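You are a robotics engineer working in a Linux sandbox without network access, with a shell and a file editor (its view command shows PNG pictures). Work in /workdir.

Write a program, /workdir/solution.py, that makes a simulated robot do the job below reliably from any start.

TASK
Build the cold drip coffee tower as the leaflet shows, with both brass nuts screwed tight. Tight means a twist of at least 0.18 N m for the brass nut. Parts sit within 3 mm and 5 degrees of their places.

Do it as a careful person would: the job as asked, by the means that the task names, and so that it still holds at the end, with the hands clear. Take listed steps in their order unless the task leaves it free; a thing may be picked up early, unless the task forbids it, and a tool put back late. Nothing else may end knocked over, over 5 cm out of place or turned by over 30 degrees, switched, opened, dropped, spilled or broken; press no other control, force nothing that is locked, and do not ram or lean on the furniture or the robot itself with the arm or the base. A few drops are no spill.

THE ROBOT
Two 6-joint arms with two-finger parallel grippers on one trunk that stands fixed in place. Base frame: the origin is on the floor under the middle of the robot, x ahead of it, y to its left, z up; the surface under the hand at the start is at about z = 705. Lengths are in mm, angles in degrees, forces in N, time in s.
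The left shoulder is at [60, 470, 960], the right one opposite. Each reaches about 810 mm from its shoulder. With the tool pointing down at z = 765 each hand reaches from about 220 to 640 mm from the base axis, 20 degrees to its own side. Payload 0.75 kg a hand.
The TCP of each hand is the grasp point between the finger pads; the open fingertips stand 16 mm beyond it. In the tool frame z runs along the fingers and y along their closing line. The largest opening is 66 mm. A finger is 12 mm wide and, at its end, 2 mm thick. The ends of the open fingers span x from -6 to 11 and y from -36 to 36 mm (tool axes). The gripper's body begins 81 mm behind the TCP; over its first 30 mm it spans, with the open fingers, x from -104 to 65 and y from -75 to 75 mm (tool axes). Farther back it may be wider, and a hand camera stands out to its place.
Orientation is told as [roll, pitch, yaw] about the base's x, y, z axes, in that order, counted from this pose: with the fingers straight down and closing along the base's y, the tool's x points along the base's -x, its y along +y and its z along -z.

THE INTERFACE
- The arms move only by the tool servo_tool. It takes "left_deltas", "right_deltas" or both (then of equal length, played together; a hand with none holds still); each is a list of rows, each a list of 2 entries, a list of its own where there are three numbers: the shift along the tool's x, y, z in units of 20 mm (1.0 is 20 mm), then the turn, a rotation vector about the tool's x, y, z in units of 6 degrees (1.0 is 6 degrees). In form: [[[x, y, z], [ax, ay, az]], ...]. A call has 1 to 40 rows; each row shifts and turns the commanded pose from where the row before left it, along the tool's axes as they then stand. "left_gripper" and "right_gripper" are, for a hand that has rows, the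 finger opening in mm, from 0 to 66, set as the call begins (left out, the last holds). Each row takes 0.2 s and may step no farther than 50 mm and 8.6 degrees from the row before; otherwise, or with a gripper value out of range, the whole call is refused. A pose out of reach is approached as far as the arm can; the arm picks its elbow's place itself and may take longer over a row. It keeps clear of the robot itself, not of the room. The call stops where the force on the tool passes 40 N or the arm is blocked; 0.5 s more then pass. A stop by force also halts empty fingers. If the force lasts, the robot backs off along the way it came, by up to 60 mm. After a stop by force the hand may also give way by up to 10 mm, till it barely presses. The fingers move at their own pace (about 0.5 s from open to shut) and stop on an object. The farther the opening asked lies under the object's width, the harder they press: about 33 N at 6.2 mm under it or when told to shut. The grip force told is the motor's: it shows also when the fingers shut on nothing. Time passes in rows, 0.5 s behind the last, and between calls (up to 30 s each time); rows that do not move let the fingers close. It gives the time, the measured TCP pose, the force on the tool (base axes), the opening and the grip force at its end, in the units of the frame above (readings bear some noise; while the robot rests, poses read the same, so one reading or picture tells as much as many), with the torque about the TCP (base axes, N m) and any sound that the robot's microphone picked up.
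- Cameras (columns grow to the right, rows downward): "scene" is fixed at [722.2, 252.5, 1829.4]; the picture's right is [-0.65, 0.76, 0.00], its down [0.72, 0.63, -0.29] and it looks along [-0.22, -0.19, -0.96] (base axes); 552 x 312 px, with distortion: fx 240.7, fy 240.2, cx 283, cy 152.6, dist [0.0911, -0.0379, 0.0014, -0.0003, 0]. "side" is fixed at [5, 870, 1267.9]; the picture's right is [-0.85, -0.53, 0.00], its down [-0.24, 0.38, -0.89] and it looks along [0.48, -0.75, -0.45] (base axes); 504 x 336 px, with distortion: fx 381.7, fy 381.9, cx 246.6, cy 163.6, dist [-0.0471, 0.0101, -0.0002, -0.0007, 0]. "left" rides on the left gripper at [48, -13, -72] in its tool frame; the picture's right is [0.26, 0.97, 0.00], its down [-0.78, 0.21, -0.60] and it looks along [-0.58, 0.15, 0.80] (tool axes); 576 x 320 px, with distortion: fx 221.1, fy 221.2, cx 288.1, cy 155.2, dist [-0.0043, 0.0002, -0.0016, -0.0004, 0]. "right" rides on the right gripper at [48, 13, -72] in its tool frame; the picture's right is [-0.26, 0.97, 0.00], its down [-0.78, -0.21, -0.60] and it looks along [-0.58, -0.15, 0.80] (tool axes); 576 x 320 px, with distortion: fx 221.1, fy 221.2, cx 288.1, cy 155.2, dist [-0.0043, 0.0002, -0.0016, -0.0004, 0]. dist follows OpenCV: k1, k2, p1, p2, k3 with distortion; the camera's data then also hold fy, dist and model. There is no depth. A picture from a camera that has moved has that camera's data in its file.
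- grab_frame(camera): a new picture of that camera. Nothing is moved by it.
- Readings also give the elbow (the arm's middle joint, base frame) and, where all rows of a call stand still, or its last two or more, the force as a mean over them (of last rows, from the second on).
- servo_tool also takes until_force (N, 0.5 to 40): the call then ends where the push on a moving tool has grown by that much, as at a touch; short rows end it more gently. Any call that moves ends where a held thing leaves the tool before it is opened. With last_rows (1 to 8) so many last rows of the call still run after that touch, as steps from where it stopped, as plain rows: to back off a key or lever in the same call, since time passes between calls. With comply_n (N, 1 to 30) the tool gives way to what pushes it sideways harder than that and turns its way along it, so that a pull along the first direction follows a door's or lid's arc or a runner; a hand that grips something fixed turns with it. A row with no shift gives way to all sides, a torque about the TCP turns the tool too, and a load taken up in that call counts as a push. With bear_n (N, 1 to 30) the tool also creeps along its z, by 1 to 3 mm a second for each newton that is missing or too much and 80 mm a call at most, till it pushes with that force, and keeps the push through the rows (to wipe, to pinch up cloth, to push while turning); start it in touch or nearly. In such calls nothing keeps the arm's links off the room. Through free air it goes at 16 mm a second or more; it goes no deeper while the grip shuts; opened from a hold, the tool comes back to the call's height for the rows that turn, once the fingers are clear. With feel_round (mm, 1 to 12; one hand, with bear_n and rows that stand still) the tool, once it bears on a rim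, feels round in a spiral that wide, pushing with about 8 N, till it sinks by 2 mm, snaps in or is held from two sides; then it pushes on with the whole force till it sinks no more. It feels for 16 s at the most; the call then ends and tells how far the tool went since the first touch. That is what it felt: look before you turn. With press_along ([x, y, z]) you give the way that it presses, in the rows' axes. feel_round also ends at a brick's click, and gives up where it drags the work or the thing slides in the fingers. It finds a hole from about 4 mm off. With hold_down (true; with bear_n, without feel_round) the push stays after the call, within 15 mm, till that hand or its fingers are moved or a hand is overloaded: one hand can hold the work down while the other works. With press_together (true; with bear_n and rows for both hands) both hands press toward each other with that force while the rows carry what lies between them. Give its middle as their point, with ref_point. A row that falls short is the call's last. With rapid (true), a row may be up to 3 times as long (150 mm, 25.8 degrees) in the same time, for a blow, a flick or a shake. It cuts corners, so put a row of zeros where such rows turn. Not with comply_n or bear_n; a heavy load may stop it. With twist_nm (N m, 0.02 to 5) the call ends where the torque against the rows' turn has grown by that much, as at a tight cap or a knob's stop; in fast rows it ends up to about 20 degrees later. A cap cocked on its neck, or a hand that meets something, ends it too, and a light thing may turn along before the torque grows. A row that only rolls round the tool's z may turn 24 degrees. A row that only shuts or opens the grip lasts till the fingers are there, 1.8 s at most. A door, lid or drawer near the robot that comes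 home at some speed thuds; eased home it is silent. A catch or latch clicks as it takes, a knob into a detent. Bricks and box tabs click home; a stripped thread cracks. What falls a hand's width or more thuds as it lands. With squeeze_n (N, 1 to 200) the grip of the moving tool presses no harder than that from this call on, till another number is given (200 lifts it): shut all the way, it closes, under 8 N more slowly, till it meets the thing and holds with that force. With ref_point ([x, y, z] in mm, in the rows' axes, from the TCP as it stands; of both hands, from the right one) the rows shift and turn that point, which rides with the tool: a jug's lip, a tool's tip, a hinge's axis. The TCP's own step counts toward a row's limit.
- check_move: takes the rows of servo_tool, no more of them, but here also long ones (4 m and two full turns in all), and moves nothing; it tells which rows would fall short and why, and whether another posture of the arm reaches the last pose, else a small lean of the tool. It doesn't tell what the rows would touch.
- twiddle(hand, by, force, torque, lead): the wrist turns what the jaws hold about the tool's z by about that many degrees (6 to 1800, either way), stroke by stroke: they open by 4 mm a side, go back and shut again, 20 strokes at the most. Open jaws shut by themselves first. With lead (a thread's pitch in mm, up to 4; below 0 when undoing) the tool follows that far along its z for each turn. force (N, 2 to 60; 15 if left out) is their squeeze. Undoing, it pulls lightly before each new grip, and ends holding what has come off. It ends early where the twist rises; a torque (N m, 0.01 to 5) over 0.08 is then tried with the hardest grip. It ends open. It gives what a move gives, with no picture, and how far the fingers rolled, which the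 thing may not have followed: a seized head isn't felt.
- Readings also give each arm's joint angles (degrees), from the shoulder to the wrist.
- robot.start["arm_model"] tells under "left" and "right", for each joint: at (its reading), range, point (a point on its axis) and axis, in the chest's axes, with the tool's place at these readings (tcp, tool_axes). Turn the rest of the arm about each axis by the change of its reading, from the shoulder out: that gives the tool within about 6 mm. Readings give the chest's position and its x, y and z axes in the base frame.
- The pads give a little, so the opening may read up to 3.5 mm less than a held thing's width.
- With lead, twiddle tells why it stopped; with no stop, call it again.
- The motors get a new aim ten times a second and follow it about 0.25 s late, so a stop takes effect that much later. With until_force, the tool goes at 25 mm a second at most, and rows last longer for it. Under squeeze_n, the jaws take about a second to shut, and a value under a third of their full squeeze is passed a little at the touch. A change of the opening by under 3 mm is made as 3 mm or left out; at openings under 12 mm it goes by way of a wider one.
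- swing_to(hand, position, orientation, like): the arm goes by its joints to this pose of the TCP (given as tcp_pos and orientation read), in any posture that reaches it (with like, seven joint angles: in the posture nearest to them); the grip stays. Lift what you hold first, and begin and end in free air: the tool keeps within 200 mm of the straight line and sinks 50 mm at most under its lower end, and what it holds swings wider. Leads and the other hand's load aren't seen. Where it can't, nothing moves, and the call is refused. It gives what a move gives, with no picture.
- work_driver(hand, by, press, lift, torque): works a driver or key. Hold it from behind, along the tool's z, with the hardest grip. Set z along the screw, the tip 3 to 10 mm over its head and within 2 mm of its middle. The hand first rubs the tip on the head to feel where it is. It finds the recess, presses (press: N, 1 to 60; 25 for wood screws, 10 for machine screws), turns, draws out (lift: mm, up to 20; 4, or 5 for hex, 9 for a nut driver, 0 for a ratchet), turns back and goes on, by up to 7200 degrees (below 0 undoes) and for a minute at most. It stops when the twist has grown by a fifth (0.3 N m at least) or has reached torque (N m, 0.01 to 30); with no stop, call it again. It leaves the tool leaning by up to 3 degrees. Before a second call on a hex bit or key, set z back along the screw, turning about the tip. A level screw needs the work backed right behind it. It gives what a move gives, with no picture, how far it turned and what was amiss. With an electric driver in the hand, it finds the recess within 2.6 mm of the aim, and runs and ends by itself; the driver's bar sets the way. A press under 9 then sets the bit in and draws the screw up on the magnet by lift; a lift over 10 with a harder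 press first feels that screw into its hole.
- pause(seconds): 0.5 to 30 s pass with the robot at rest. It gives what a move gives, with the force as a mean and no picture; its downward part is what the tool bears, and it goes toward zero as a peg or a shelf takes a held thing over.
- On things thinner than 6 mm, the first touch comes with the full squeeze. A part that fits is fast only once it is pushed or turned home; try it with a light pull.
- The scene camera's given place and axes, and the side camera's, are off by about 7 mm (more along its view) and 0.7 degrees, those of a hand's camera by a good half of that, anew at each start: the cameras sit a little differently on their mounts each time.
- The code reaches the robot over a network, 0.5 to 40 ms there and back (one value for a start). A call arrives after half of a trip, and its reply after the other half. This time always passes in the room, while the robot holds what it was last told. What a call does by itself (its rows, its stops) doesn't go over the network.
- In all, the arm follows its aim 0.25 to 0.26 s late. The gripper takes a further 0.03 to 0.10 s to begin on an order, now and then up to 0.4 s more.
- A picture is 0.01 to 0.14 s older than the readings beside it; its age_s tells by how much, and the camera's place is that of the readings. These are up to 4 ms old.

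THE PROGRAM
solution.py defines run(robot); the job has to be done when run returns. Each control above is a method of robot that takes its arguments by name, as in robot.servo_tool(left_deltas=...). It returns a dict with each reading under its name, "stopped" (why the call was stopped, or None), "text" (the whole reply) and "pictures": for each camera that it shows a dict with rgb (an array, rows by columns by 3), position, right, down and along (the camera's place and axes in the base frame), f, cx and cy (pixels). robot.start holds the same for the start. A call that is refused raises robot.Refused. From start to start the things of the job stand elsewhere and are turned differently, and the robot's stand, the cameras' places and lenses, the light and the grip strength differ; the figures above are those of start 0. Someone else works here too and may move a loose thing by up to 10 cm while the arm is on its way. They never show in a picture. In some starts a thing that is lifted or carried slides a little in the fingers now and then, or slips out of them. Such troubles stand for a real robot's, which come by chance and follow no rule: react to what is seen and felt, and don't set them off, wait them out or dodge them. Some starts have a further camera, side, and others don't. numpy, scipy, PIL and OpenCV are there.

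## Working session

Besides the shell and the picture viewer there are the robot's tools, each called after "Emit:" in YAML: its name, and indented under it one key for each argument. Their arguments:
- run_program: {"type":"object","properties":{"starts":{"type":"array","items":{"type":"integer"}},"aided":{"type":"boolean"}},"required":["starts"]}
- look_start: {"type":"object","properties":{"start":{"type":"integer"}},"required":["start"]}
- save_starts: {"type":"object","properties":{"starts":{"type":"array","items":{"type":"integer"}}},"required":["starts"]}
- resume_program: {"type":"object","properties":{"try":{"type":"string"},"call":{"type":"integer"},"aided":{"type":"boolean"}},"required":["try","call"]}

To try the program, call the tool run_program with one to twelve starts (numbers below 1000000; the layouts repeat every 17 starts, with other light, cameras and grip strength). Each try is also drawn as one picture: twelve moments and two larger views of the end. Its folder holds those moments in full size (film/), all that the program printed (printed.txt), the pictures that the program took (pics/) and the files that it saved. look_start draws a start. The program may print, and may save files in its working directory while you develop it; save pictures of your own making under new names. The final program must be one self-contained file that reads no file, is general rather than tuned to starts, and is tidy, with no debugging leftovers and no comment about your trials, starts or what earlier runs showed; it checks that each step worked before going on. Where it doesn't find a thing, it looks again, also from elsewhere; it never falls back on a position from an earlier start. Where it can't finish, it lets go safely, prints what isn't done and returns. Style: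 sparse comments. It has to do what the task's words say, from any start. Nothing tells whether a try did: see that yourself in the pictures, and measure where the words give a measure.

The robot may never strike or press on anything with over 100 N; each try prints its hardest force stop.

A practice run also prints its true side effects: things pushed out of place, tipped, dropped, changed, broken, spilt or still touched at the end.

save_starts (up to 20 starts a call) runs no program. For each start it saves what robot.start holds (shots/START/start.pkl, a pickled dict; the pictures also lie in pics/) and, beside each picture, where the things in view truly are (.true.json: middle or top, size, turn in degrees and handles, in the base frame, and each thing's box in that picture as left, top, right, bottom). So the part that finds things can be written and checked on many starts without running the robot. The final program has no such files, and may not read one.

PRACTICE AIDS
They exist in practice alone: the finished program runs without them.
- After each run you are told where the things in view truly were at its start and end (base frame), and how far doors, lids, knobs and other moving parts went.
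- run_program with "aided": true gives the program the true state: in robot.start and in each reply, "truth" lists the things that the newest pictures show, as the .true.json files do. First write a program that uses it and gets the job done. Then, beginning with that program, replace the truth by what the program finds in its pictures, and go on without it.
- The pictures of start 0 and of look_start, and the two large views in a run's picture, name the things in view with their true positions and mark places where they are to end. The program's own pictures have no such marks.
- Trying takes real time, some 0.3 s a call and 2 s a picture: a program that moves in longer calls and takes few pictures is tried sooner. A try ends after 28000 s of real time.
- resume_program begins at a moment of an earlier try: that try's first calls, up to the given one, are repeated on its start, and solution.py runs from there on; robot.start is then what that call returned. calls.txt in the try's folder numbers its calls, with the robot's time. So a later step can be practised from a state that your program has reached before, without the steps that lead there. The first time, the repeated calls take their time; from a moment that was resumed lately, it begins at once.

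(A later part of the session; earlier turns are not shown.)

```bash
cd /workdir && cat src/d_fit.py src/d_locate.py src/d_mosaic.py
```

```text
# ---------------------------------------------------------------- fitting shapes to picture edges

SWAY = rad([0.15, 0.15, 0.15, 0.2, 0.2, 0.4])
DICE = np.random.default_rng(0)


def freedom(bodies, shift, turn, axes=np.eye(3), pivot=None):
    """How bodies may be off together (mm and degrees, one sigma), as twists about each one's origin."""
    pivot = bodies[0].middle if pivot is None else pivot
    turns, used = axes * rad(turn), np.r_[shift, turn] > 0
    return {b: np.block([[axes * shift, np.cross(turns.T, b.T[:3, 3] - pivot).T], [np.zeros((3, 3)), turns]])[:, used]
            for b in bodies}


def outline(body, view, T, blockers, gap=3.0):
    """The body's visible edge points: places, pixels, normals and how they move per millimetre."""
    points, steps = body.shape.edges(apply(inverse(body.T), T[:3, 3]))
    points, steps = apply(body.T, points), steps @ body.T[:3, :3].T
    uv, depth = view.project(points, T)
    along = view.project(points + steps * 0.1, T)[0] - uv
    keep = view.sees(uv) & (depth > 15)
    keep &= np.diff(np.cumsum(keep * np.minimum(10 * norm(along, axis=1), gap)) // gap, prepend=0) > 0
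    for other in blockers:
        keep[keep] = ~other.blocks(points[keep], T[:3, 3])
    uv, normal = uv[keep], unit(along[keep])[:, ::-1] * [1, -1]
    slope = np.c_[normal * view.K[[0, 1], [0, 1]], -((uv - view.K[:2, 2]) * normal).sum(1)] / depth[keep, None]
    return points[keep], uv, normal, slope @ T[:3, :3].T


def crossings(view, uv, normal, reach):
    """The strongest picture edges along each normal: offsets in pixels and strengths from 0 to 1."""
    offsets = np.arange(-reach - 1.5, reach + 1.6, 0.5)
    across = normal[:, ::-1] * [1, -1]
    at = uv[:, None, None] + offsets[:, None] * normal[:, None, None] + \
        np.array([-1.5, 0, 1.5])[:, None, None] * across[:, None, None]
    strip = cv2.remap(view.smooth, at.reshape(len(uv), -1, 2).astype(np.float32), None, cv2.INTER_CUBIC,
                      borderMode=cv2.BORDER_REPLICATE).reshape(len(uv), 3, -1, 3)
    change = strip[:, :, 3:] - strip[:, :, :-3]
    g = norm(change.mean(1), axis=2) / 1.5
    askew = norm(change[:, 0] - change[:, 2], axis=2) / 3
    a, b, c = g[:, :-2], g[:, 1:-1], g[:, 2:]
    place = offsets[2:-3] + 0.25 + 0.25 * (a - c) / np.minimum(a - 2 * b + c, -1e-6)
    strength = b * b / (b * b + view.grain ** 2 + 3 * askew[:, 1:-1] ** 2)
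    strength *= (b > a) & (b >= c) & view.sees(at[:, 1, 2:-3])
    top = np.argsort(-strength, axis=1)[:, :2 + int(reach // 3)]
    return np.take_along_axis(place, top, 1), np.take_along_axis(strength, top, 1)


def snap(d, places, strengths, width):
    pull = strengths * np.exp(-0.5 * ((places - d[..., None]) / width) ** 2)
    return pull.max(-1), places[np.arange(len(places)), pull.argmax(-1)]


def settle(J, places, strengths, x0, starts, widths):
    """Moves each start to the nearest good agreement of edges and prior; gives the best and its covariance."""
    x, eye = starts, np.eye(J.shape[1])
    for width in widths:
        pull, target = snap(x @ J.T, places, strengths, width)
        weighted = (pull ** 2 / (pull + 0.15) / (1.5 * width) ** 2)[:, None, :] * J.T
        H = weighted @ J + eye
        x = np.linalg.solve(H, weighted @ target[:, :, None] - x0[:, None])[:, :, 0]
    best = np.argmax(snap(x @ J.T, places, strengths, widths[-1])[0].sum(1) - 0.7 * ((x + x0) ** 2).sum(1))
    return x[best], np.linalg.inv(H[best])


def promising(J, places, strengths, x0, reach, keep=14):
    """Draws poses from the prior and keeps those that lie on most edges."""
    steps = np.arange(-reach - 2, reach + 3, dtype=np.float32)
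    table = snap(np.tile(steps[:, None], len(J)), places, strengths, 2.0)[0]
    table[[0, -1]] = table.mean()
    x = DICE.normal(size=(2400, J.shape[1])) * DICE.uniform(0.3, 1.3, (2400, 1))
    x[0] = 0
    for spread in (0.2, 0):
        index = np.clip(x @ J.T + reach + 2.5, 0, len(steps) - 1).astype(int)
        merit = table[index, np.arange(len(J))].sum(1) - 0.7 * ((x + x0) ** 2).sum(1)
        x = x[np.argsort(-merit)[:60]]
        if spread:
            x = np.vstack([x] + [x + DICE.normal(size=x.shape) * spread for _ in range(15)])
    return x[:keep]


def fit(freedoms, views, others=(), reach=10, fixed=(), gap=3.0):
    """Fits bodies to the views within their freedoms; all but the fixed views may sway a little.

    Each body gets its score (the share of its edges found), the number of edge points seen and its covariance.
    Gives the score of all together.
    """
    ends = np.cumsum([0] + [next(iter(f.values())).shape[1] for f in freedoms] + [6 * (v not in fixed) for v in views])
    n, x, modes = ends[len(freedoms)], np.zeros(ends[-1]), {}
    for k, group in enumerate(freedoms):
        for body, twists in group.items():
            modes.setdefault(body, np.zeros((6, len(x))))[:, ends[k]:ends[k + 1]] = twists
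            body.score, body.seen, body.spread = 0.0, 0, np.eye(6) * 1e4
    sways = [np.zeros((6, len(x))) for _ in views]
    for k, (view, sway) in enumerate(zip(views, sways), len(freedoms)):
        if view not in fixed:
            sway[:, ends[k]:ends[k + 1]] = view.joint_map() * SWAY
    origins, blockers = {b: b.T for b in modes}, list(modes) + [b for b in others if b not in modes]
    for stage, span in enumerate((reach, 4, 3)):
        found, cameras = [], [nudged(view.T, sway @ x) for view, sway in zip(views, sways)]
        for (i, body), (view, sway, T) in itertools.product(enumerate(modes), zip(views, sways, cameras)):
            points, uv, normal, slope = outline(body, view, T, blockers + view.hidden, gap * (1.5 if span > 4 else 1))
            if len(uv) > 3:
                J = np.c_[slope, np.cross(points - body.T[:3, 3], slope)] @ modes[body] \
                    - np.c_[slope, np.cross(points - T[:3, 3], slope)] @ sway
                found.append((J, *crossings(view, uv, normal, span), np.full(len(uv), i)))
        if not found:
            return 0.0
        J, places, strengths, owner = map(np.concatenate, zip(*found))
        if span > 4:
            few = slice(None, None, len(J) // 500 + 1)
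            part = J[few, :n], places[few], strengths[few], x[:n]
            x[:n] += settle(*part, promising(*part, span), (2.5, 2, 1.5, 1.2))[0]
        else:
            step, cover = settle(J, places, strengths, x, np.zeros((1, len(x))),
                                 (1.6, 1.3, 1, 0.8) if stage < 2 else (0.9, 0.7, 0.6))
            x += step
            pull = snap(J @ step, places, strengths, 0.9)[0]
            for i, (body, twists) in enumerate(modes.items()):
                body.seen = int((owner == i).sum())
                body.score = pull[owner == i].sum() / (body.seen + 5)
                body.spread = twists @ cover @ twists.T
        for body, twists in modes.items():
            body.T = nudged(origins[body], twists @ x)
    for view, sway in zip(views, sways):
        view.fitted = nudged(view.T, sway @ x)
    return pull.sum() / (len(pull) + 5)


# ---------------------------------------------------------------- searching for a pose

def ridges(view):
    """How much each pixel stands out as an edge, for eight directions of its normal."""
    if view.ridges is None:
        dx, dy = (cv2.Sobel(view.smooth, -1, 1 - k, k, ksize=1, scale=0.5) for k in (0, 1))
        xx, xy, yy = (dx * dx).sum(2), (dx * dy).sum(2), (dy * dy).sum(2)
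        maps = []
        for a in np.arange(8) * np.pi / 8:
            across = np.float32(xx * np.cos(a) ** 2 + xy * np.sin(2 * a) + yy * np.sin(a) ** 2)
            edge = np.float32(across / (across + view.grain ** 2 + 3 * (xx + yy - across)))
            maps.append(cv2.GaussianBlur(edge, (0, 0), 0.6) - cv2.GaussianBlur(edge, (0, 0), 4))
        view.ridges = np.int8(np.clip(maps, -1, 1) * 120) * np.int8(view.free)
    return view.ridges


def sweep(bodies, views, others, offsets):
    """The offset at which the bodies' outlines lie best on edges, with its merit."""
    total, count = np.zeros(len(offsets)), 20
    for view, body in itertools.product(views, bodies):
        _, uv, normal, _ = outline(body, view, view.T, bodies + others + view.hidden, 4.5)
        shifts = view.project(body.middle + offsets)[0] - view.project(body.middle)[0]
        u, v = (np.clip(np.float32(uv[:, k] + 0.5) + np.float32(shifts[:, k, None]), 0, view.size[k] - 1).astype(np.int32)
                for k in (0, 1))
        direction = np.round(np.arctan2(normal[:, 1], normal[:, 0]) * 8 / np.pi).astype(int) % 8
        total += ridges(view)[direction, v, u].sum(1) / 120
        count += len(uv)
    return total.max() / count ** 0.75, offsets[total.argmax()]


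def lattice(half, step, heights=(0,)):
    axis = np.arange(-(half // step), half // step + 1) * step
    return np.array(list(itertools.product(axis, axis, heights)), float)


def best_views(views, point, count):
    """The nearest views that show a point."""
    probes = point + lattice(20, 20)
    showing = [(norm(v.T[:3, 3] - point) / share, v) for v in views
               if (share := v.sees(v.project(probes)[0]).mean()) > 0.3]
    return [v for _, v in sorted(showing, key=lambda s: s[0])[:count]]


def leanings(*tilts):
    """Orientations tilted by these angles toward all sides."""
    return [rz(a) @ ry(rad(tilt)) for tilt in tilts
            for a in np.linspace(0, 2 * np.pi, max(1, round(26 * np.sin(rad(tilt)))), endpoint=False)]


def resting(kind, place, R):
    """The part with its middle over a place and its lowest point level with it."""
    shape = SHAPES[kind]
    return pose([*(place[:2] - R[:2] @ shape.middle), place[2] - (shape.corners @ R[2]).min()], R)


def lowest(body):
    return apply(body.T, body.shape.corners)[:, 2].min()


def near(body, others):
    return [b for b in others if b.kind != "board" and norm((b.middle - body.middle)[:2]) < 90 + b.shape.radius]


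def locate(kind, place, turns, views, others, half=12):
    """The part that fits the views best near a place, in one of these orientations or close to it."""
    views = best_views(views, place + 25 * EZ, 9)
    others = near(Body(kind, resting(kind, place, turns[0])), others)
    offsets, trials = lattice(half, 2, (0, 4.5, 9)), []
    for R in turns:
        body = Body(kind, resting(kind, place, R))
        merit, offset = sweep([body], views[:6], others, offsets)
        trials.append((merit, shifted(body.T, offset)))
    found = [Body(kind, T) for _, T in sorted(trials, key=lambda t: -t[0])[:3]]
    turn = {"shelf": (6, 1.5, 2), "base": (0.2, 0.2, 2), "board": (0.1, 0.1, 1.5)}.get(kind, (5, 5, 0))
    for body in found:
        fit([freedom([body], (2, 2, 2), turn, body.T[:3, :3])], views, others, 6, views)
        afloat = max(abs(lowest(body) - place[2] - 4.5) - 7, 0)
        evidence = body.seen ** 1.1 / (body.seen + min(1.8 * body.shape.radius, 90))
        body.merit = body.score * evidence - 0.02 * afloat - 0.05 * (body.tilt > 1)
    return max(found, key=lambda b: b.merit)


# ---------------------------------------------------------------- finding the things

PITCH = 2.5
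PLAN = np.stack(np.meshgrid(np.arange(170, 860, PITCH), np.arange(-800, 800, PITCH), indexing="ij"), -1)


def tones(rgb):
    """Lightness, redness and blueness, as logarithms."""
    r, g, b = np.moveaxis(np.log(rgb + 12), -1, 0)
    return np.stack([(r + g + b) / 3, r - g, b - g], -1)


def laid_flat(view, plan, z):
    """The view's colours at the plan's points at a height, and the weight of each."""
    points = np.dstack([plan, np.full(plan.shape[:2], z)])
    uv, depth = view.project(points)
    weight = view.sees(uv) * (depth > 50) * np.clip((680 - norm(points - view.T[:3, 3], axis=2)) / 250, 0, 1)
    return cv2.remap(view.smooth, uv.astype(np.float32), None, cv2.INTER_LINEAR), weight.astype(np.float32)


def wood_tone(views):
    flats = [laid_flat(view, PLAN[76:200:3, 90:530:3], TABLE) for view in views]
    seen = tones(np.vstack([rgb[weight > 0] for rgb, weight in flats]))
    return np.median(seen[seen[:, 1] - seen[:, 2] > 0.3], axis=0)


def mosaic(views, plan, z):
    """The views laid over each other at a height: tones, counted from the wood's, and edge directions."""
    total, weights = np.zeros((*plan.shape[:2], 5), np.float32), np.zeros(plan.shape[:2], np.float32)
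    for view in views:
        rgb, weight = laid_flat(view, plan, z)
        image = tones(rgb) - view.chain.wood
        dx, dy = (cv2.Sobel(image, -1, k, 1 - k, scale=1 / 8) / TONE_SPREAD for k in (0, 1))
        xx, xy, yy = (dx * dx).sum(2), (dx * dy).sum(2), (dy * dy).sum(2)
        total += np.dstack([image, np.dstack([xx - yy, 2 * xy]) / (xx + yy + 0.15)[..., None]]) * weight[..., None]
        weights += weight
    return np.where(weights[..., None] > 0.2, total / (weights[..., None] + 1e-6), np.nan)


DARK_BRASS = (-0.65, -0.03, -0.39)
# kind: its tones in the mosaic, the radius of its spot, the heights of that spot, the heights of its rim
LOOKS = {"board": ([(-0.06, -0.31, 0.37), (0.3, -0.25, 0.25)], 0, [9], []),
         "base": ([(-0.09, -0.06, 0.17)], 0, [25], []),
         "tank": ([(0.04, -0.48, 0.59)], 27.5, [33], [71, 80]),
         "cup": ([(0, -0.59, 0.07)], 26, [33], [62, 71]),
         "jar": ([(-0.11, 0.05, -0.09)], 27.5, [33], [62, 71]),
         "lid": ([(-0.75, -0.28, 0.3)], 28, [17], [12, 17, 25]),
         "spreader": ([(0.46, -0.29, 0.33)], 27, [17], [17, 25]),
         "strainer": ([(0.05, -0.28, 0.31)], 27, [17], [17, 25]),
         "filter": ([(0.1, -0.26, 0.31)], 23, [9], [4, 12]),
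         "shelf": ([(-0.06, -0.07, 0.17)], 0, [17], []),
         "sleeve": ([(-0.27, -0.02, -0.36), DARK_BRASS], 9, [60, 12], []),
         "valve": ([(-0.2, -0.02, -0.3), DARK_BRASS], 6, [95, 12], []),
         "nut": ([(-0.25, -0.06, -0.41), DARK_BRASS], 13.5, [17], [17, 25])}
TONE_SPREAD = np.float32([0.16, 0.06, 0.055])


def likeness(image, kind):
    return np.nan_to_num(np.max([1 / (1 + (((image[..., :3] - np.float32(tone)) / TONE_SPREAD) ** 2).sum(-1) / 6) ** 2
                                 for tone in LOOKS[kind][0]], axis=0)).astype(np.float32)


def spot_map(image, kind):
    """How much each place looks like a round spot of the kind's tones, and how much like its tones alone."""
    r = LOOKS[kind][1] / PITCH
    image = np.nan_to_num(image[..., :3])
    inner, outer = cv2.GaussianBlur(image, (0, 0), 0.35 * r), cv2.GaussianBlur(image, (0, 0), 0.15 * r)
    steps = [np.round((1.3 * r + 1) * rz(a)[:2, 0]).astype(int) for a in np.arange(16) * np.pi / 8]
    contrast = np.sort([(((np.roll(outer, step, (0, 1)) - inner) / TONE_SPREAD) ** 2).sum(2) for step in steps], axis=0)
    like = likeness(inner, kind)
    return like * (contrast / (contrast + 1.5))[2:7].mean(0), like


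def ring_map(image, radius):
    """How well edges run round each place at this radius."""
    x, y = np.mgrid[-15:16, -15:16] * PITCH
    band, twice = np.exp(-0.5 * ((np.hypot(x, y) - radius) / 1.5) ** 2), 2 * np.arctan2(y, x)
    return sum(cv2.filter2D(np.nan_to_num(image[..., k]), -1, np.float32(band * wave / band.sum()))
               for k, wave in ((3, np.cos(twice)), (4, np.sin(twice))))


def plate_map(image, kind):
    """How well the kind's rectangle covers its tones at each place, and at which turn."""
    dx, dy = SHAPES[kind].plates[0][:2]
    half = int(np.hypot(dx, dy) / PITCH) + 8
    grid = np.dstack(np.mgrid[-half:half + 1, -half:half + 1]) * PITCH
    like, turns, maps = likeness(image, kind), rad(np.arange(0, 180, 4)), []
    for turn in turns:
        beyond = (abs(grid @ rz(turn)[:2, :2]) - [dx, dy]).max(2)
        inside, rim = beyond < 0, abs(beyond - 8) < 6
        maps.append(cv2.filter2D(like, -1, np.float32(inside / inside.sum() - 0.8 * rim / rim.sum()),
                                 borderType=cv2.BORDER_CONSTANT))
    return np.max(maps, axis=0), turns[np.argmax(maps, axis=0)]


def proposals(kind, plan, image_at, taken):
    """The likeliest places for a kind, each with its turn and likeness, away from the bodies that have taken theirs."""
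    _, radius, heights, rims = LOOKS[kind]
    if radius:
        strength, like = np.max([spot_map(image_at(z), kind) for z in heights], axis=0)
        turn = 0 * like
        if rims:
            strength = 0.25 * strength + np.max([ring_map(image_at(z), radius) for z in rims], axis=0).clip(0) * like ** 0.5
    else:
        strength, turn = plate_map(image_at(heights[0]), kind)
        like = strength.copy()
    while True:
        k = np.unravel_index(strength.argmax(), strength.shape)
        if strength[k] <= 0.01:
            return
        strength[norm(plan - plan[k], axis=2) < (18 if radius else SHAPES[kind].plates[0][1] * 1.2)] = 0
        if not any(covers(b, plan[k]) for b in taken if b.kind != "board" or kind == "board"):
            yield plan[k], turn[k], like[k]


def covers(body, place):
    """Whether a place lies within the body's outline, seen from above."""
    corners = apply(body.T, body.shape.corners)[:, :2]
    return cv2.pointPolygonTest(cv2.convexHull(np.float32(corners)), tuple(map(float, place[:2])), False) > 0


def clashes(a, b):
    return a.shape.distance(apply(inverse(a.T) @ b.T, b.shape.fixed[::3, :3])).min() < -5 or \
        norm(a.middle - b.middle) < 12


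def stood_up(body, views, others):
    """The body standing level on the table or a board, if that fits the pictures as well."""
    if body.tilt > rad(16):
        return body
    raised = body.kind not in ("base", "board") and any(covers(b, body.middle) for b in others if b.kind == "board")
    level = Body(body.kind, pose([*body.middle[:2], TABLE + 9 * raised], levelled(body.T)[:3, :3]))
    views = best_views(views, body.middle, 9)
    fit([freedom([level], (1.5, 1.5, 1.2), (0, 0, 1.0 * bool(body.shape.plates)))], views, near(body, others), 6, views)
    return level if level.score > body.score - 0.025 else body


def search(kind, plan, floor, image_at, views, others, count, sure):
    """The bodies of a kind that fit the pictures best, as many as wanted and found."""
    places = list(itertools.islice(proposals(kind, plan, image_at, others if floor == TABLE else []), 2 * count + 3))
    found = []
    for turns in (leanings(0, 12, 24), leanings(38, 52, 66, 80, 94, 108, 180)):
        for place, turn, like in places:
            if not any(b.merit > sure and covers(b, place) for b in found):
                found.append(locate(kind, np.r_[place, floor], [rz(turn)] if SHAPES[kind].plates else turns, views, others))
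                found[-1].merit += 0.6 * like
        best = []
        for body in sorted(found, key=lambda b: -b.merit):
            if not any(clashes(b, body) for b in best + others if (b.kind == "board") == (kind == "board")):
                best.append(body)
        best = best[:count]
        if SHAPES[kind].plates or len(best) == count and best[-1].merit > sure:
            break
    search.log.append((kind, [round(b.merit, 2) for b in best], sorted([round(b.merit, 2) for b in found if b not in best and not any(norm(b.middle - c.middle) < 30 for c in best)])[-1:]))  # DEV
    return [b for b in best if b.merit > UNSURE]


search.log = []  # DEV
SURE, LIKELY, UNSURE = 1.4, 1.2, 0.9


def find(kinds, views, known, plan=PLAN, floor=TABLE, sure=SURE):
    """Finds things of these kinds that rest at about one height among the known ones."""
    image_at = functools.cache(lambda z: mosaic(views, plan, floor + z))
    found = []
    for kind in LOOKS:
        if kind in kinds:
            found += search(kind, plan, floor, image_at, views, known + found, kinds.count(kind), sure)
    for k, body in enumerate(found):
        others = known + found[:k] + found[k + 1:]
        finer = locate(body.kind, np.r_[body.middle[:2], floor], [body.T[:3, :3]], views, others, 4)
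        found[k] = stood_up(finer, views, others) if floor == TABLE else finer
        found[k].merit, found[k].floor = body.merit, floor
    return found


def patch(place, half):
    """The part of the plan round a place."""
    i, j = np.unravel_index(norm(PLAN - place[:2], axis=2).argmin(), PLAN.shape[:2])
    n = int(half / PITCH)
    return PLAN[max(i - n, 0):i + n, max(j - n, 0):j + n]
```

```bash
cd /workdir && cat src/e_arm.py src/f_room.py src/h_grasp.py
```

```text
# ---------------------------------------------------------------- moving an arm

STILL = [[0.0, 0.0, 0.0], [0.0, 0.0, 0.0]]
OPEN = 66.0


class Arm(Chain):
    """An arm that is steered in true poses, with its joints' sag and friction made up for."""

    def __init__(self, robot, name, arms):
        super().__init__(robot.start, name)
        self.robot, self.name, self.arms = robot, name, arms
        self.side = 1 if name == "left" else -1
        self.aim, self.way = None, np.ones(6)
        self.held, self.hold, self.style = None, None, None
        self.learnt = np.zeros((2, 6))
        self.note(robot.start)

    def note(self, reply):
        self.told = self.read(reply, self.name)
        self.opening = float(reply[self.name + "_opening"])

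    def call(self, control, **options):
        try:
            reply = getattr(self.robot, control)(**options)
        except self.robot.Refused as refusal:
            raise Trouble(f"the {self.name} arm refused a move: {refusal}")
        for arm in self.arms:
            arm.note(reply)
        return reply

    @property
    def q(self):
        return self.told + self.offsets

    @property
    def T(self):
        return self.fk(self.q)

    def lag(self, q, way):
        """How far the joints stay from their command when they last moved that way."""
        load = self.load(q)
        friction = rad([0.33, 0.3, 0.35, 0.25, 0.15, 0.5] + abs(load) * [0, 0.06, 0.04, 0, 0, 0])
        learnt = self.learnt[0] * (1 - way) / 2 + self.learnt[1] * (1 + way) / 2
        return rad(load * [0, 0.125, 0.13, 0.45, 0.4, 0]) - friction * way + learnt

    def load(self, q):
        T, axes, points = self.links(q)
        masses = [(0.8, points[1:3].mean(0), 2), (0.9, points[2:4].mean(0), 3), (1.1, (points[5] + T[:3, 3]) / 2, 5)]
        return sum(m * 0.00981 * (np.cross(EZ, at - points) * axes).sum(1) * (np.arange(6) < n) for m, at, n in masses)

    def reach(self, T):
        q = self.ik(T)
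        if q is None:
            raise Trouble(f"a pose is out of the {self.name} arm's reach")
        return q

    def learn(self, T, gain=0.6):
        """Takes what the arm misses a pose by into the lag, little of the restless height; gives that miss."""
        error = difference(self.T, T)[:3]
        miss = self.q - self.reach(shifted(T, 0.4 * error[2] * EZ))
        if abs(miss).max() < rad(2.5):
            self.learnt[(self.way > 0).astype(int), np.arange(6)] += gain * miss
            self.learnt = self.learnt.clip(-rad(1.2), rad(1.2))
        return error

    def aims_through(self, poses, bias=0.0):
        postures, aims = [self.reach(T) for T in poses], []
        for a, b in zip(postures, postures[1:]):
            self.way = np.where(abs(b - a) > rad(0.1) / len(poses), np.sign(b - a), self.way)
            aims.append(self.command(b + bias, self.way))
        return aims

    def advance(self, step, stride=4.0):
        """Shifts the tool on from where it stands, keeping the joints' present lead."""
        T, n = self.T, int(norm(step) / stride) + 1
        bias = self.reach(self.aim) - self.reach(self.command(self.q, self.way))
        return self.send(self.aims_through([shifted(T, step * k / n) for k in range(n + 1)], bias), 1)

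    def line(self, T, stride=10.0, start=None, rest=1, **options):
        """Moves the tool straight to a pose."""
        start = self.T if start is None else start
        x = difference(T, start)
        n = int(max(norm(x[:3]), 3 * deg(norm(x[3:]))) / stride) + 1
        return self.send(self.aims_through([nudged(start, x * k / n) for k in range(n + 1)]), rest, **options)

    def glide(self, T, last=14.0):
        """Moves straight to a pose and corrects the lag shortly before it."""
        x = difference(T, self.T)
        near = nudged(T, -x * min(0.6, last / norm(x[:3])))
        self.line(near, 12)
        self.learn(near, 0.8)
        return self.line(T, 6, near)

    def sink(self, T, within=0.6, tries=4):
        """Comes down on a pose, every joint moving as it will go on, till the readings agree."""
        way = np.where(np.linalg.solve(self.jacobian(self.reach(T)), np.r_[-EZ, 0, 0, 0]) < 0, -1.0, 1.0)
        back = -rad([0.9, 1.5, 1.6, 1.2, 1.0, 1.6]) * way
        for attempt in range(tries):
            self.way = way
            self.send([self.command(self.reach(shifted(T, up * EZ)) + back * (k < 2), way)
                       for k, up in enumerate((14, 14, 14, 8.5, 4, 0))], 1)
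            error = self.learn(T, 0.45 if attempt else 0.8)
            say("      sink", error)  # DEV
            if norm(error[:2]) < within * (1 + 0.2 * attempt) and abs(error[2]) < 4:
                break

    def stir(self, T, radii):
        """Circles round a pose, once for each radius, and ends on it."""
        ring = [shifted(T, r * rz(a)[:, 0]) for r in radii for a in np.arange(8) * np.pi / 4]
        return self.send(self.aims_through([T] + ring + [T]), 1)

    def roll(self, angle, rest=0):
        """Turns the last joint alone; gives the twist that the tool then exerts."""
        n = int(abs(deg(angle)) / 23.9) + 1
        rows = [[[0, 0, 0], [0, 0, deg(angle) / n / 6]]] * n
        self.way[5], self.aim = np.sign(angle), self.aim @ pose(R=rz(angle))
        return -self.T[:3, 2] @ self.play(rows + [STILL] * rest)[self.name + "_wrist_torque"]

    def relax(self):
        self.send([self.command(self.q, np.zeros(6))], 1)

    def command(self, q, way):
        return self.fk(q - self.offsets - self.lag(q, way))

    def as_told(self, q):
        """The pose that holds this posture, as the robot itself reckons it."""
        return self.told_stand @ inverse(self.stand) @ self.command(q, np.zeros(6))

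    def anchor(self):
        """Sets the commanded pose anew, to hold the arm where it is."""
        q = self.told - self.lag(self.q, np.zeros(6))
        self.aim, T = self.fk(q), self.as_told(self.q)
        R = T[:3, :3] @ ry(np.pi)
        turns = deg([np.arctan2(R[2, 1], R[2, 2]), -np.arcsin(R[2, 0]), np.arctan2(R[1, 0], R[0, 0])])
        self.call("swing_to", hand=self.name, position=T[:3, 3].tolist(), orientation=turns.tolist(),
                  like=np.insert(deg(q) * self.signs, 2, 0).tolist())

    def astray(self):
        """Whether the arm stands farther from its command than sag and friction explain."""
        q = self.ik(self.aim)
        return q is None or abs(wrap(self.told - q - self.lag(self.q, self.way))).max() > rad(2.5)

    def rows(self, aims):
        rows = []
        for aim in aims:
            x = difference(aim, self.aim)
            n = int(max(norm(x[:3]) / 48, deg(norm(x[3:])) / 8.4)) + 1
            for _ in range(n):
                back = self.aim[:3, :3].T
                rows.append([(back @ x[:3] / n / 20).tolist(), (back @ deg(x[3:]) / n / 6).tolist()])
                self.aim = nudged(self.aim, x / n)
        return rows

    def play(self, rows, **options):
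        for k in range(0, len(rows), 40):
            reply = self.call("servo_tool", **{self.name + "_deltas": rows[k:k + 40]}, **options)
            if reply["stopped"]:
                self.anchor()
                raise Trouble(f"the {self.name} arm was stopped: {reply['stopped']}")
        return reply

    def send(self, aims, rest=0, **options):
        return self.play(self.rows(aims) + [STILL] * rest, **options)

    def follow(self, path, rest=1):
        """Goes through these postures, resting a moment at each."""
        aims, a, stride = [], self.q, 32.0 if self.held is None else 24.0
        for b in path:
            self.way = np.where(abs(b - a) > rad(0.05), np.sign(b - a), self.way)
            steps = np.linspace(a, b, 9)
            moves = np.array([difference(self.fk(v), self.fk(u)) for u, v in zip(steps, steps[1:])])
            n = int(8 * max(norm(moves[:, :3], axis=1).max() / stride, deg(norm(moves[:, 3:], axis=1)).max() / 7.5)) + 1
            aims += [self.command(a + (b - a) * min(k / n, 1), self.way) for k in range(1, n + 2)]
            a = b
        return self.send(aims, rest - 1)

    def grip(self, opening, rest=3, **options):
        return self.send([], rest, **{self.name + "_gripper": float(opening)}, **options)

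    def look(self):
        picture = self.robot.grab_frame(camera=self.name)["pictures"][self.name]
        return View(picture, self, self.told.copy(), self.opening)

    def hand_pose(self, x, y, z, heading, lean, roll=0):
        """A pose given for the right arm, mirrored for the left."""
        flip = -self.side
        return pose((x, y * flip, z), rz(rad(heading) * flip) @ rx(rad(roll) * flip) @ ry(rad(180 - lean)))


PARK = (260, -520, 1010, 0, 0)
SURVEY = [(220, -210, 990, 10, -5, -5), (410, -130, 1040, -10, -20, 5), (440, -50, 1010, -40, -5, 10),
          (420, -100, 1010, -70, -30, 20), (440, -510, 1010, -170, -35, 0), (450, -420, 1040, -20, -30, 20),
          (230, -210, 1010, 90, -25, -10), (400, -110, 1010, 140, -35, 15), (470, -520, 1040, 90, -10, 10),
          (450, -470, 1040, 170, -35, 20), (410, -520, 990, 110, -20, -10), (260, -560, 990, 10, -10, 20)]


# ---------------------------------------------------------------- keeping clear

PINCH = np.array([3.0, 0.0, 9.0])


def carried(T, balls):
    return np.c_[apply(T, balls[:, :3]), balls[:, 3]]


def finger_balls():
    balls = []
    for z in (14, 10, 5, -1, -8, -16, -26, -37, -49, -61, -72):
        back = 16 - z
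        r, wide = min(1.5 + 0.14 * back, 10), min(5.5 + 0.35 * back, 28 if z > -55 else 21)
        balls += [(3.5 - 0.04 * back + x, min(0.11 * back, 6) + r, z, r) for x in np.linspace(r - wide, wide - r, 3)]
    return np.array(balls)


FINGER = finger_balls()
PALM = np.vstack([filled(-18, 18, -77, 77, -99, -73, 9), filled(-39, 12, -17, 17, -135, -87, 12),
                  filled(-58, -36, -14, 14, -137, -115, 10),
                  carried(pose((-79, 0, -117), ry(rad(27))), filled(-23, 23, -23, 23, -13, 13, 9)),
                  [(-6, 0, z, 38) for z in (-160, -180, -200)]])
LENS = np.vstack([filled(41, 67, -12, 12, -94, -69, 9), filled(17, 45, -6, 6, -92, -81, 6)])


def hand_balls(opening, side):
    """The gripper in its tool frame, the fingers first."""
    finger = FINGER + [0, opening / 2, 0, 0]
    return np.vstack([finger, finger * [1, -1, 1, 1], LENS - [0, 14 * side, 0, 0], PALM])


def hand_solids(arm):
    """The gripper as bodies that hide things."""
    boxes = [((-20, 20), (-78, 78), (-100, -72)), ((-104, 32), (-38, 38), (-200, -95)),
             ((17, 68), (-14 - 14 * arm.side, 14 - 14 * arm.side), (-95, -68))]
    pieces = finger_pieces(arm.opening) + [np.array(list(itertools.product(*box)), float) for box in boxes]
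    return [Body("hand", arm.T, Hull(corners)) for corners in pieces]


def arm_balls(arm, q, hand):
    """The hand's balls and the arm's links in the room."""
    T, _, joints = arm.links(q)
    links = np.vstack([np.linspace(joints[3], joints[2], 9)[1:], np.linspace(joints[2], joints[1], 5)[1:3]])
    return np.vstack([carried(T, hand), np.c_[links, np.full(len(links), 42.0)]])


def gaps(balls, bodies, far=60.0, floor=TABLE):
    """The room between each ball and the bodies or the floor, up to far."""
    flat = balls.reshape(-1, 4)
    least = flat[:, 2] - floor
    for body in bodies:
        near = np.flatnonzero(((flat[:, :3] - body.middle) ** 2).sum(1) < (body.shape.radius + far + flat[:, 3]) ** 2)
        least[near] = np.minimum(least[near], body.shape.distance(apply(inverse(body.T), flat[near, :3])))
    return np.minimum(least - flat[:, 3], far).reshape(balls.shape[:-1])


def apart(a, b):
    """The least gap between two sets of balls."""
    return (cdist(a[:, :3], b[:, :3]) - a[:, 3:] - b[:, 3]).min()


# The robot's own platform and the feet of its shoulders.
TRUNK = [Body("trunk", pose((-35, 0, 600)), Shape(plates=[(215, 600, 0, 230, [])])),
         Body("trunk", pose((60, 0, 830), rz(np.pi / 2)), Shape([(0, 116, 0, 80, y) for y in (-470, 470)]))]


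class Clutter:
    """Whatever stands on the table besides the known things, carved out of the air by the pictures."""

    STEP = 10.0

    def __init__(self, views, things):
        plan, heights = PLAN[::4, ::4], TABLE + self.STEP * np.arange(32)
        cells = np.stack(np.broadcast_arrays(plan[..., :1], plan[..., 1:], heights), -1)
        clear, shown = np.zeros((2, *cells.shape[:3]))
        for view in views:
            tint = tones(cv2.GaussianBlur(view.smooth, (0, 0), 1.2)) - view.chain.wood
            known = np.uint8((abs(tint[..., 1:]) < [0.15, 0.2]).all(2) & (tint[..., 0] > -0.45))
            for body in things:
                view.paint(known, apply(body.T, body.shape.corners), 1)
            uv, depth = view.project(cells)
            sees = view.sees(uv) & (depth > 60)
            u, v = uv[sees].round().astype(int).T
            shown += sees
            clear[sees] += cv2.dilate(known, np.ones((3, 3)))[v, u]
        solid = (clear <= 0.2 * shown) & (shown > 0) & (shown[..., :1] > 2)
        solid &= cells[..., 0] > min(b.middle[0] for b in things) + 30
        tops = np.uint8(np.cumprod(solid[..., 1:], axis=2).sum(2))
        for step, size in ((cv2.MORPH_OPEN, 3), (cv2.MORPH_CLOSE, 9), (cv2.MORPH_OPEN, 7)):
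            tops = cv2.morphologyEx(tops, step, np.ones((size, size)))
        self.tops = tops  # DEV
        self.field = distance_transform_edt(np.arange(len(heights)) >= tops[..., None], self.STEP)
        self.corner, self.middle, self.radius = cells[0, 0, 0], cells.mean((0, 1, 2)), 2000

    def distance(self, points):
        at = (points - self.corner) / self.STEP
        inside = np.clip(at, 0, np.array(self.field.shape) - 1)
        return np.hypot(map_coordinates(self.field, inside.T, order=1), self.STEP * norm(at - inside, axis=1))


# ---------------------------------------------------------------- choosing grasps and viewpoints

# kind: pinch height, width there, best lean, squeeze
GRIPS = {"jar": (46, 57, 35, 18), "strainer": (14.5, 58, 30, 15), "cup": (48, 54, 35, 18), "filter": (52, 8, 35, 18),
         "spreader": (14.5, 54, 30, 15), "sleeve": (60, 18, 40, 22), "nut": (12, 29, 20, 22), "tank": (56, 57, 35, 18),
         "valve": (90, 14, 35, 18), "lid": (14.5, 57, 30, 15), "shelf": (9, 54, 10, 30)}
Style = collections.namedtuple("Style", "grasps costs turns width opening")


def grasp(height, heading, lean, along=0.0):
    """The tool's pose in a part's frame."""
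    R = rz(heading) @ ry(np.pi - lean)
    return pose([along, 0, height] - R @ PINCH, R)


def styles(kind):
    """A kind's grasps at heading zero: those for building, and spare ones for moving a part to a handier pose."""
    height, width, best, _ = GRIPS[kind]

    def style(choices, step, width, opening):
        grasps, costs = zip(*choices)
        return Style(grasps, np.array(costs), rad(np.arange(0, 360, step)), width, min(opening, OPEN))

    if kind == "shelf":
        across = [(grasp(height, 0, rad(lean), along), 0.06 * abs(lean - best) + 0.05 * abs(along))
                  for lean in range(0, 51, 5) for along in range(-80, 81, 10)]
        by_rim = [(pose((0, -22.2, 4), rx(rad(roll))) @ grasp(5, heading, rad(lean)), 0.1 * (roll + abs(lean)))
                  for roll in range(0, 41, 5) for heading in (0, np.pi) for lean in (0, 15, 30)]
        return style(across, 180, width, OPEN), style(by_rim, 180, 11.5, 24)
    upright = [(grasp(height, 0, rad(lean)), 0.1 * abs(lean - best) + 3 * (lean < 0))
               for lean in (-35, -20, 0, 10, 20, 28, 35, 42, 50, 60, 75, 90)]
    deep = min(height, SHAPES[kind].height - 10.5)
    any_way = [(grasp(height if abs(lean) < 90 else deep, 0, rad(lean)), 0) for lean in range(-175, 180, 10)]
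    return style(upright, 15, width, width + 22), style(any_way, 15, width, width + 22)


def ease(cell, arm, poses, opening, bodies, own=None):
    """How comfortably the arm stands in each pose, in millimetres of room; the fingers may come closer."""
    postures = [arm.ik(T) for T in poses]
    slack = np.array([-1 if q is None else arm.slack(q) for q in postures])
    result, good = np.full(len(poses), -99.0), np.flatnonzero(slack > 0)
    if len(good):
        hand = hand_balls(opening, arm.side)
        balls = np.array([arm_balls(arm, postures[k], hand) for k in good])
        room, n = gaps(balls, bodies, 30), 2 * len(FINGER)
        if own is not None:
            room[:, n:] = np.minimum(room[:, n:], gaps(balls[:, n:], [own], 30))
        tips = np.r_[FINGER[:, 2], FINGER[:, 2]] > -10
        room[:, :n] += np.where(tips, 7, 3)
        for k in np.flatnonzero((balls[:, :len(hand), 0].min(1) < 235) & (room.min(1) > -5)):
            told = carried(arm.as_told(postures[good[k]]), hand)
            room[k, :len(hand)] = np.minimum(room[k, :len(hand)], gaps(told, TRUNK, floor=0) - 4)
        result[good] = np.minimum(room.min(1), 8 + deg(slack[good])) + 0.1 * np.minimum(room[:, n:].min(1), 30) - 3
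    return result


def viewpoints(cell, arm, target, directions, distance):
    """Postures in which the hand camera sees the target, each with its direction's number and its room."""
    ray = unit(arm.mount[:3, :3] @ [0, -0.33, 1])
    poses = []
    for direction, turn in itertools.product(directions, rad(np.arange(0, 360, 30))):
        R = rot(direction * turn) @ turn_onto(ray, -direction)
        poses.append(pose(target + direction * distance - R @ arm.mount[:3, 3], R))
    postures = [(q, k // 12) for k, q in enumerate(map(arm.ik, poses)) if q is not None and arm.slack(q) > rad(3)]
    if not postures:
        return []
    room = cell.room(arm, [q for q, _ in postures], cell.outfit(arm), cell.obstacles())
    return [(q, k, gap) for (q, k), gap in zip(postures, room)]


def heading_to(azimuth, elevation):
    return np.array([np.cos(azimuth) * np.cos(elevation), np.sin(azimuth) * np.cos(elevation), np.sin(elevation)])
```

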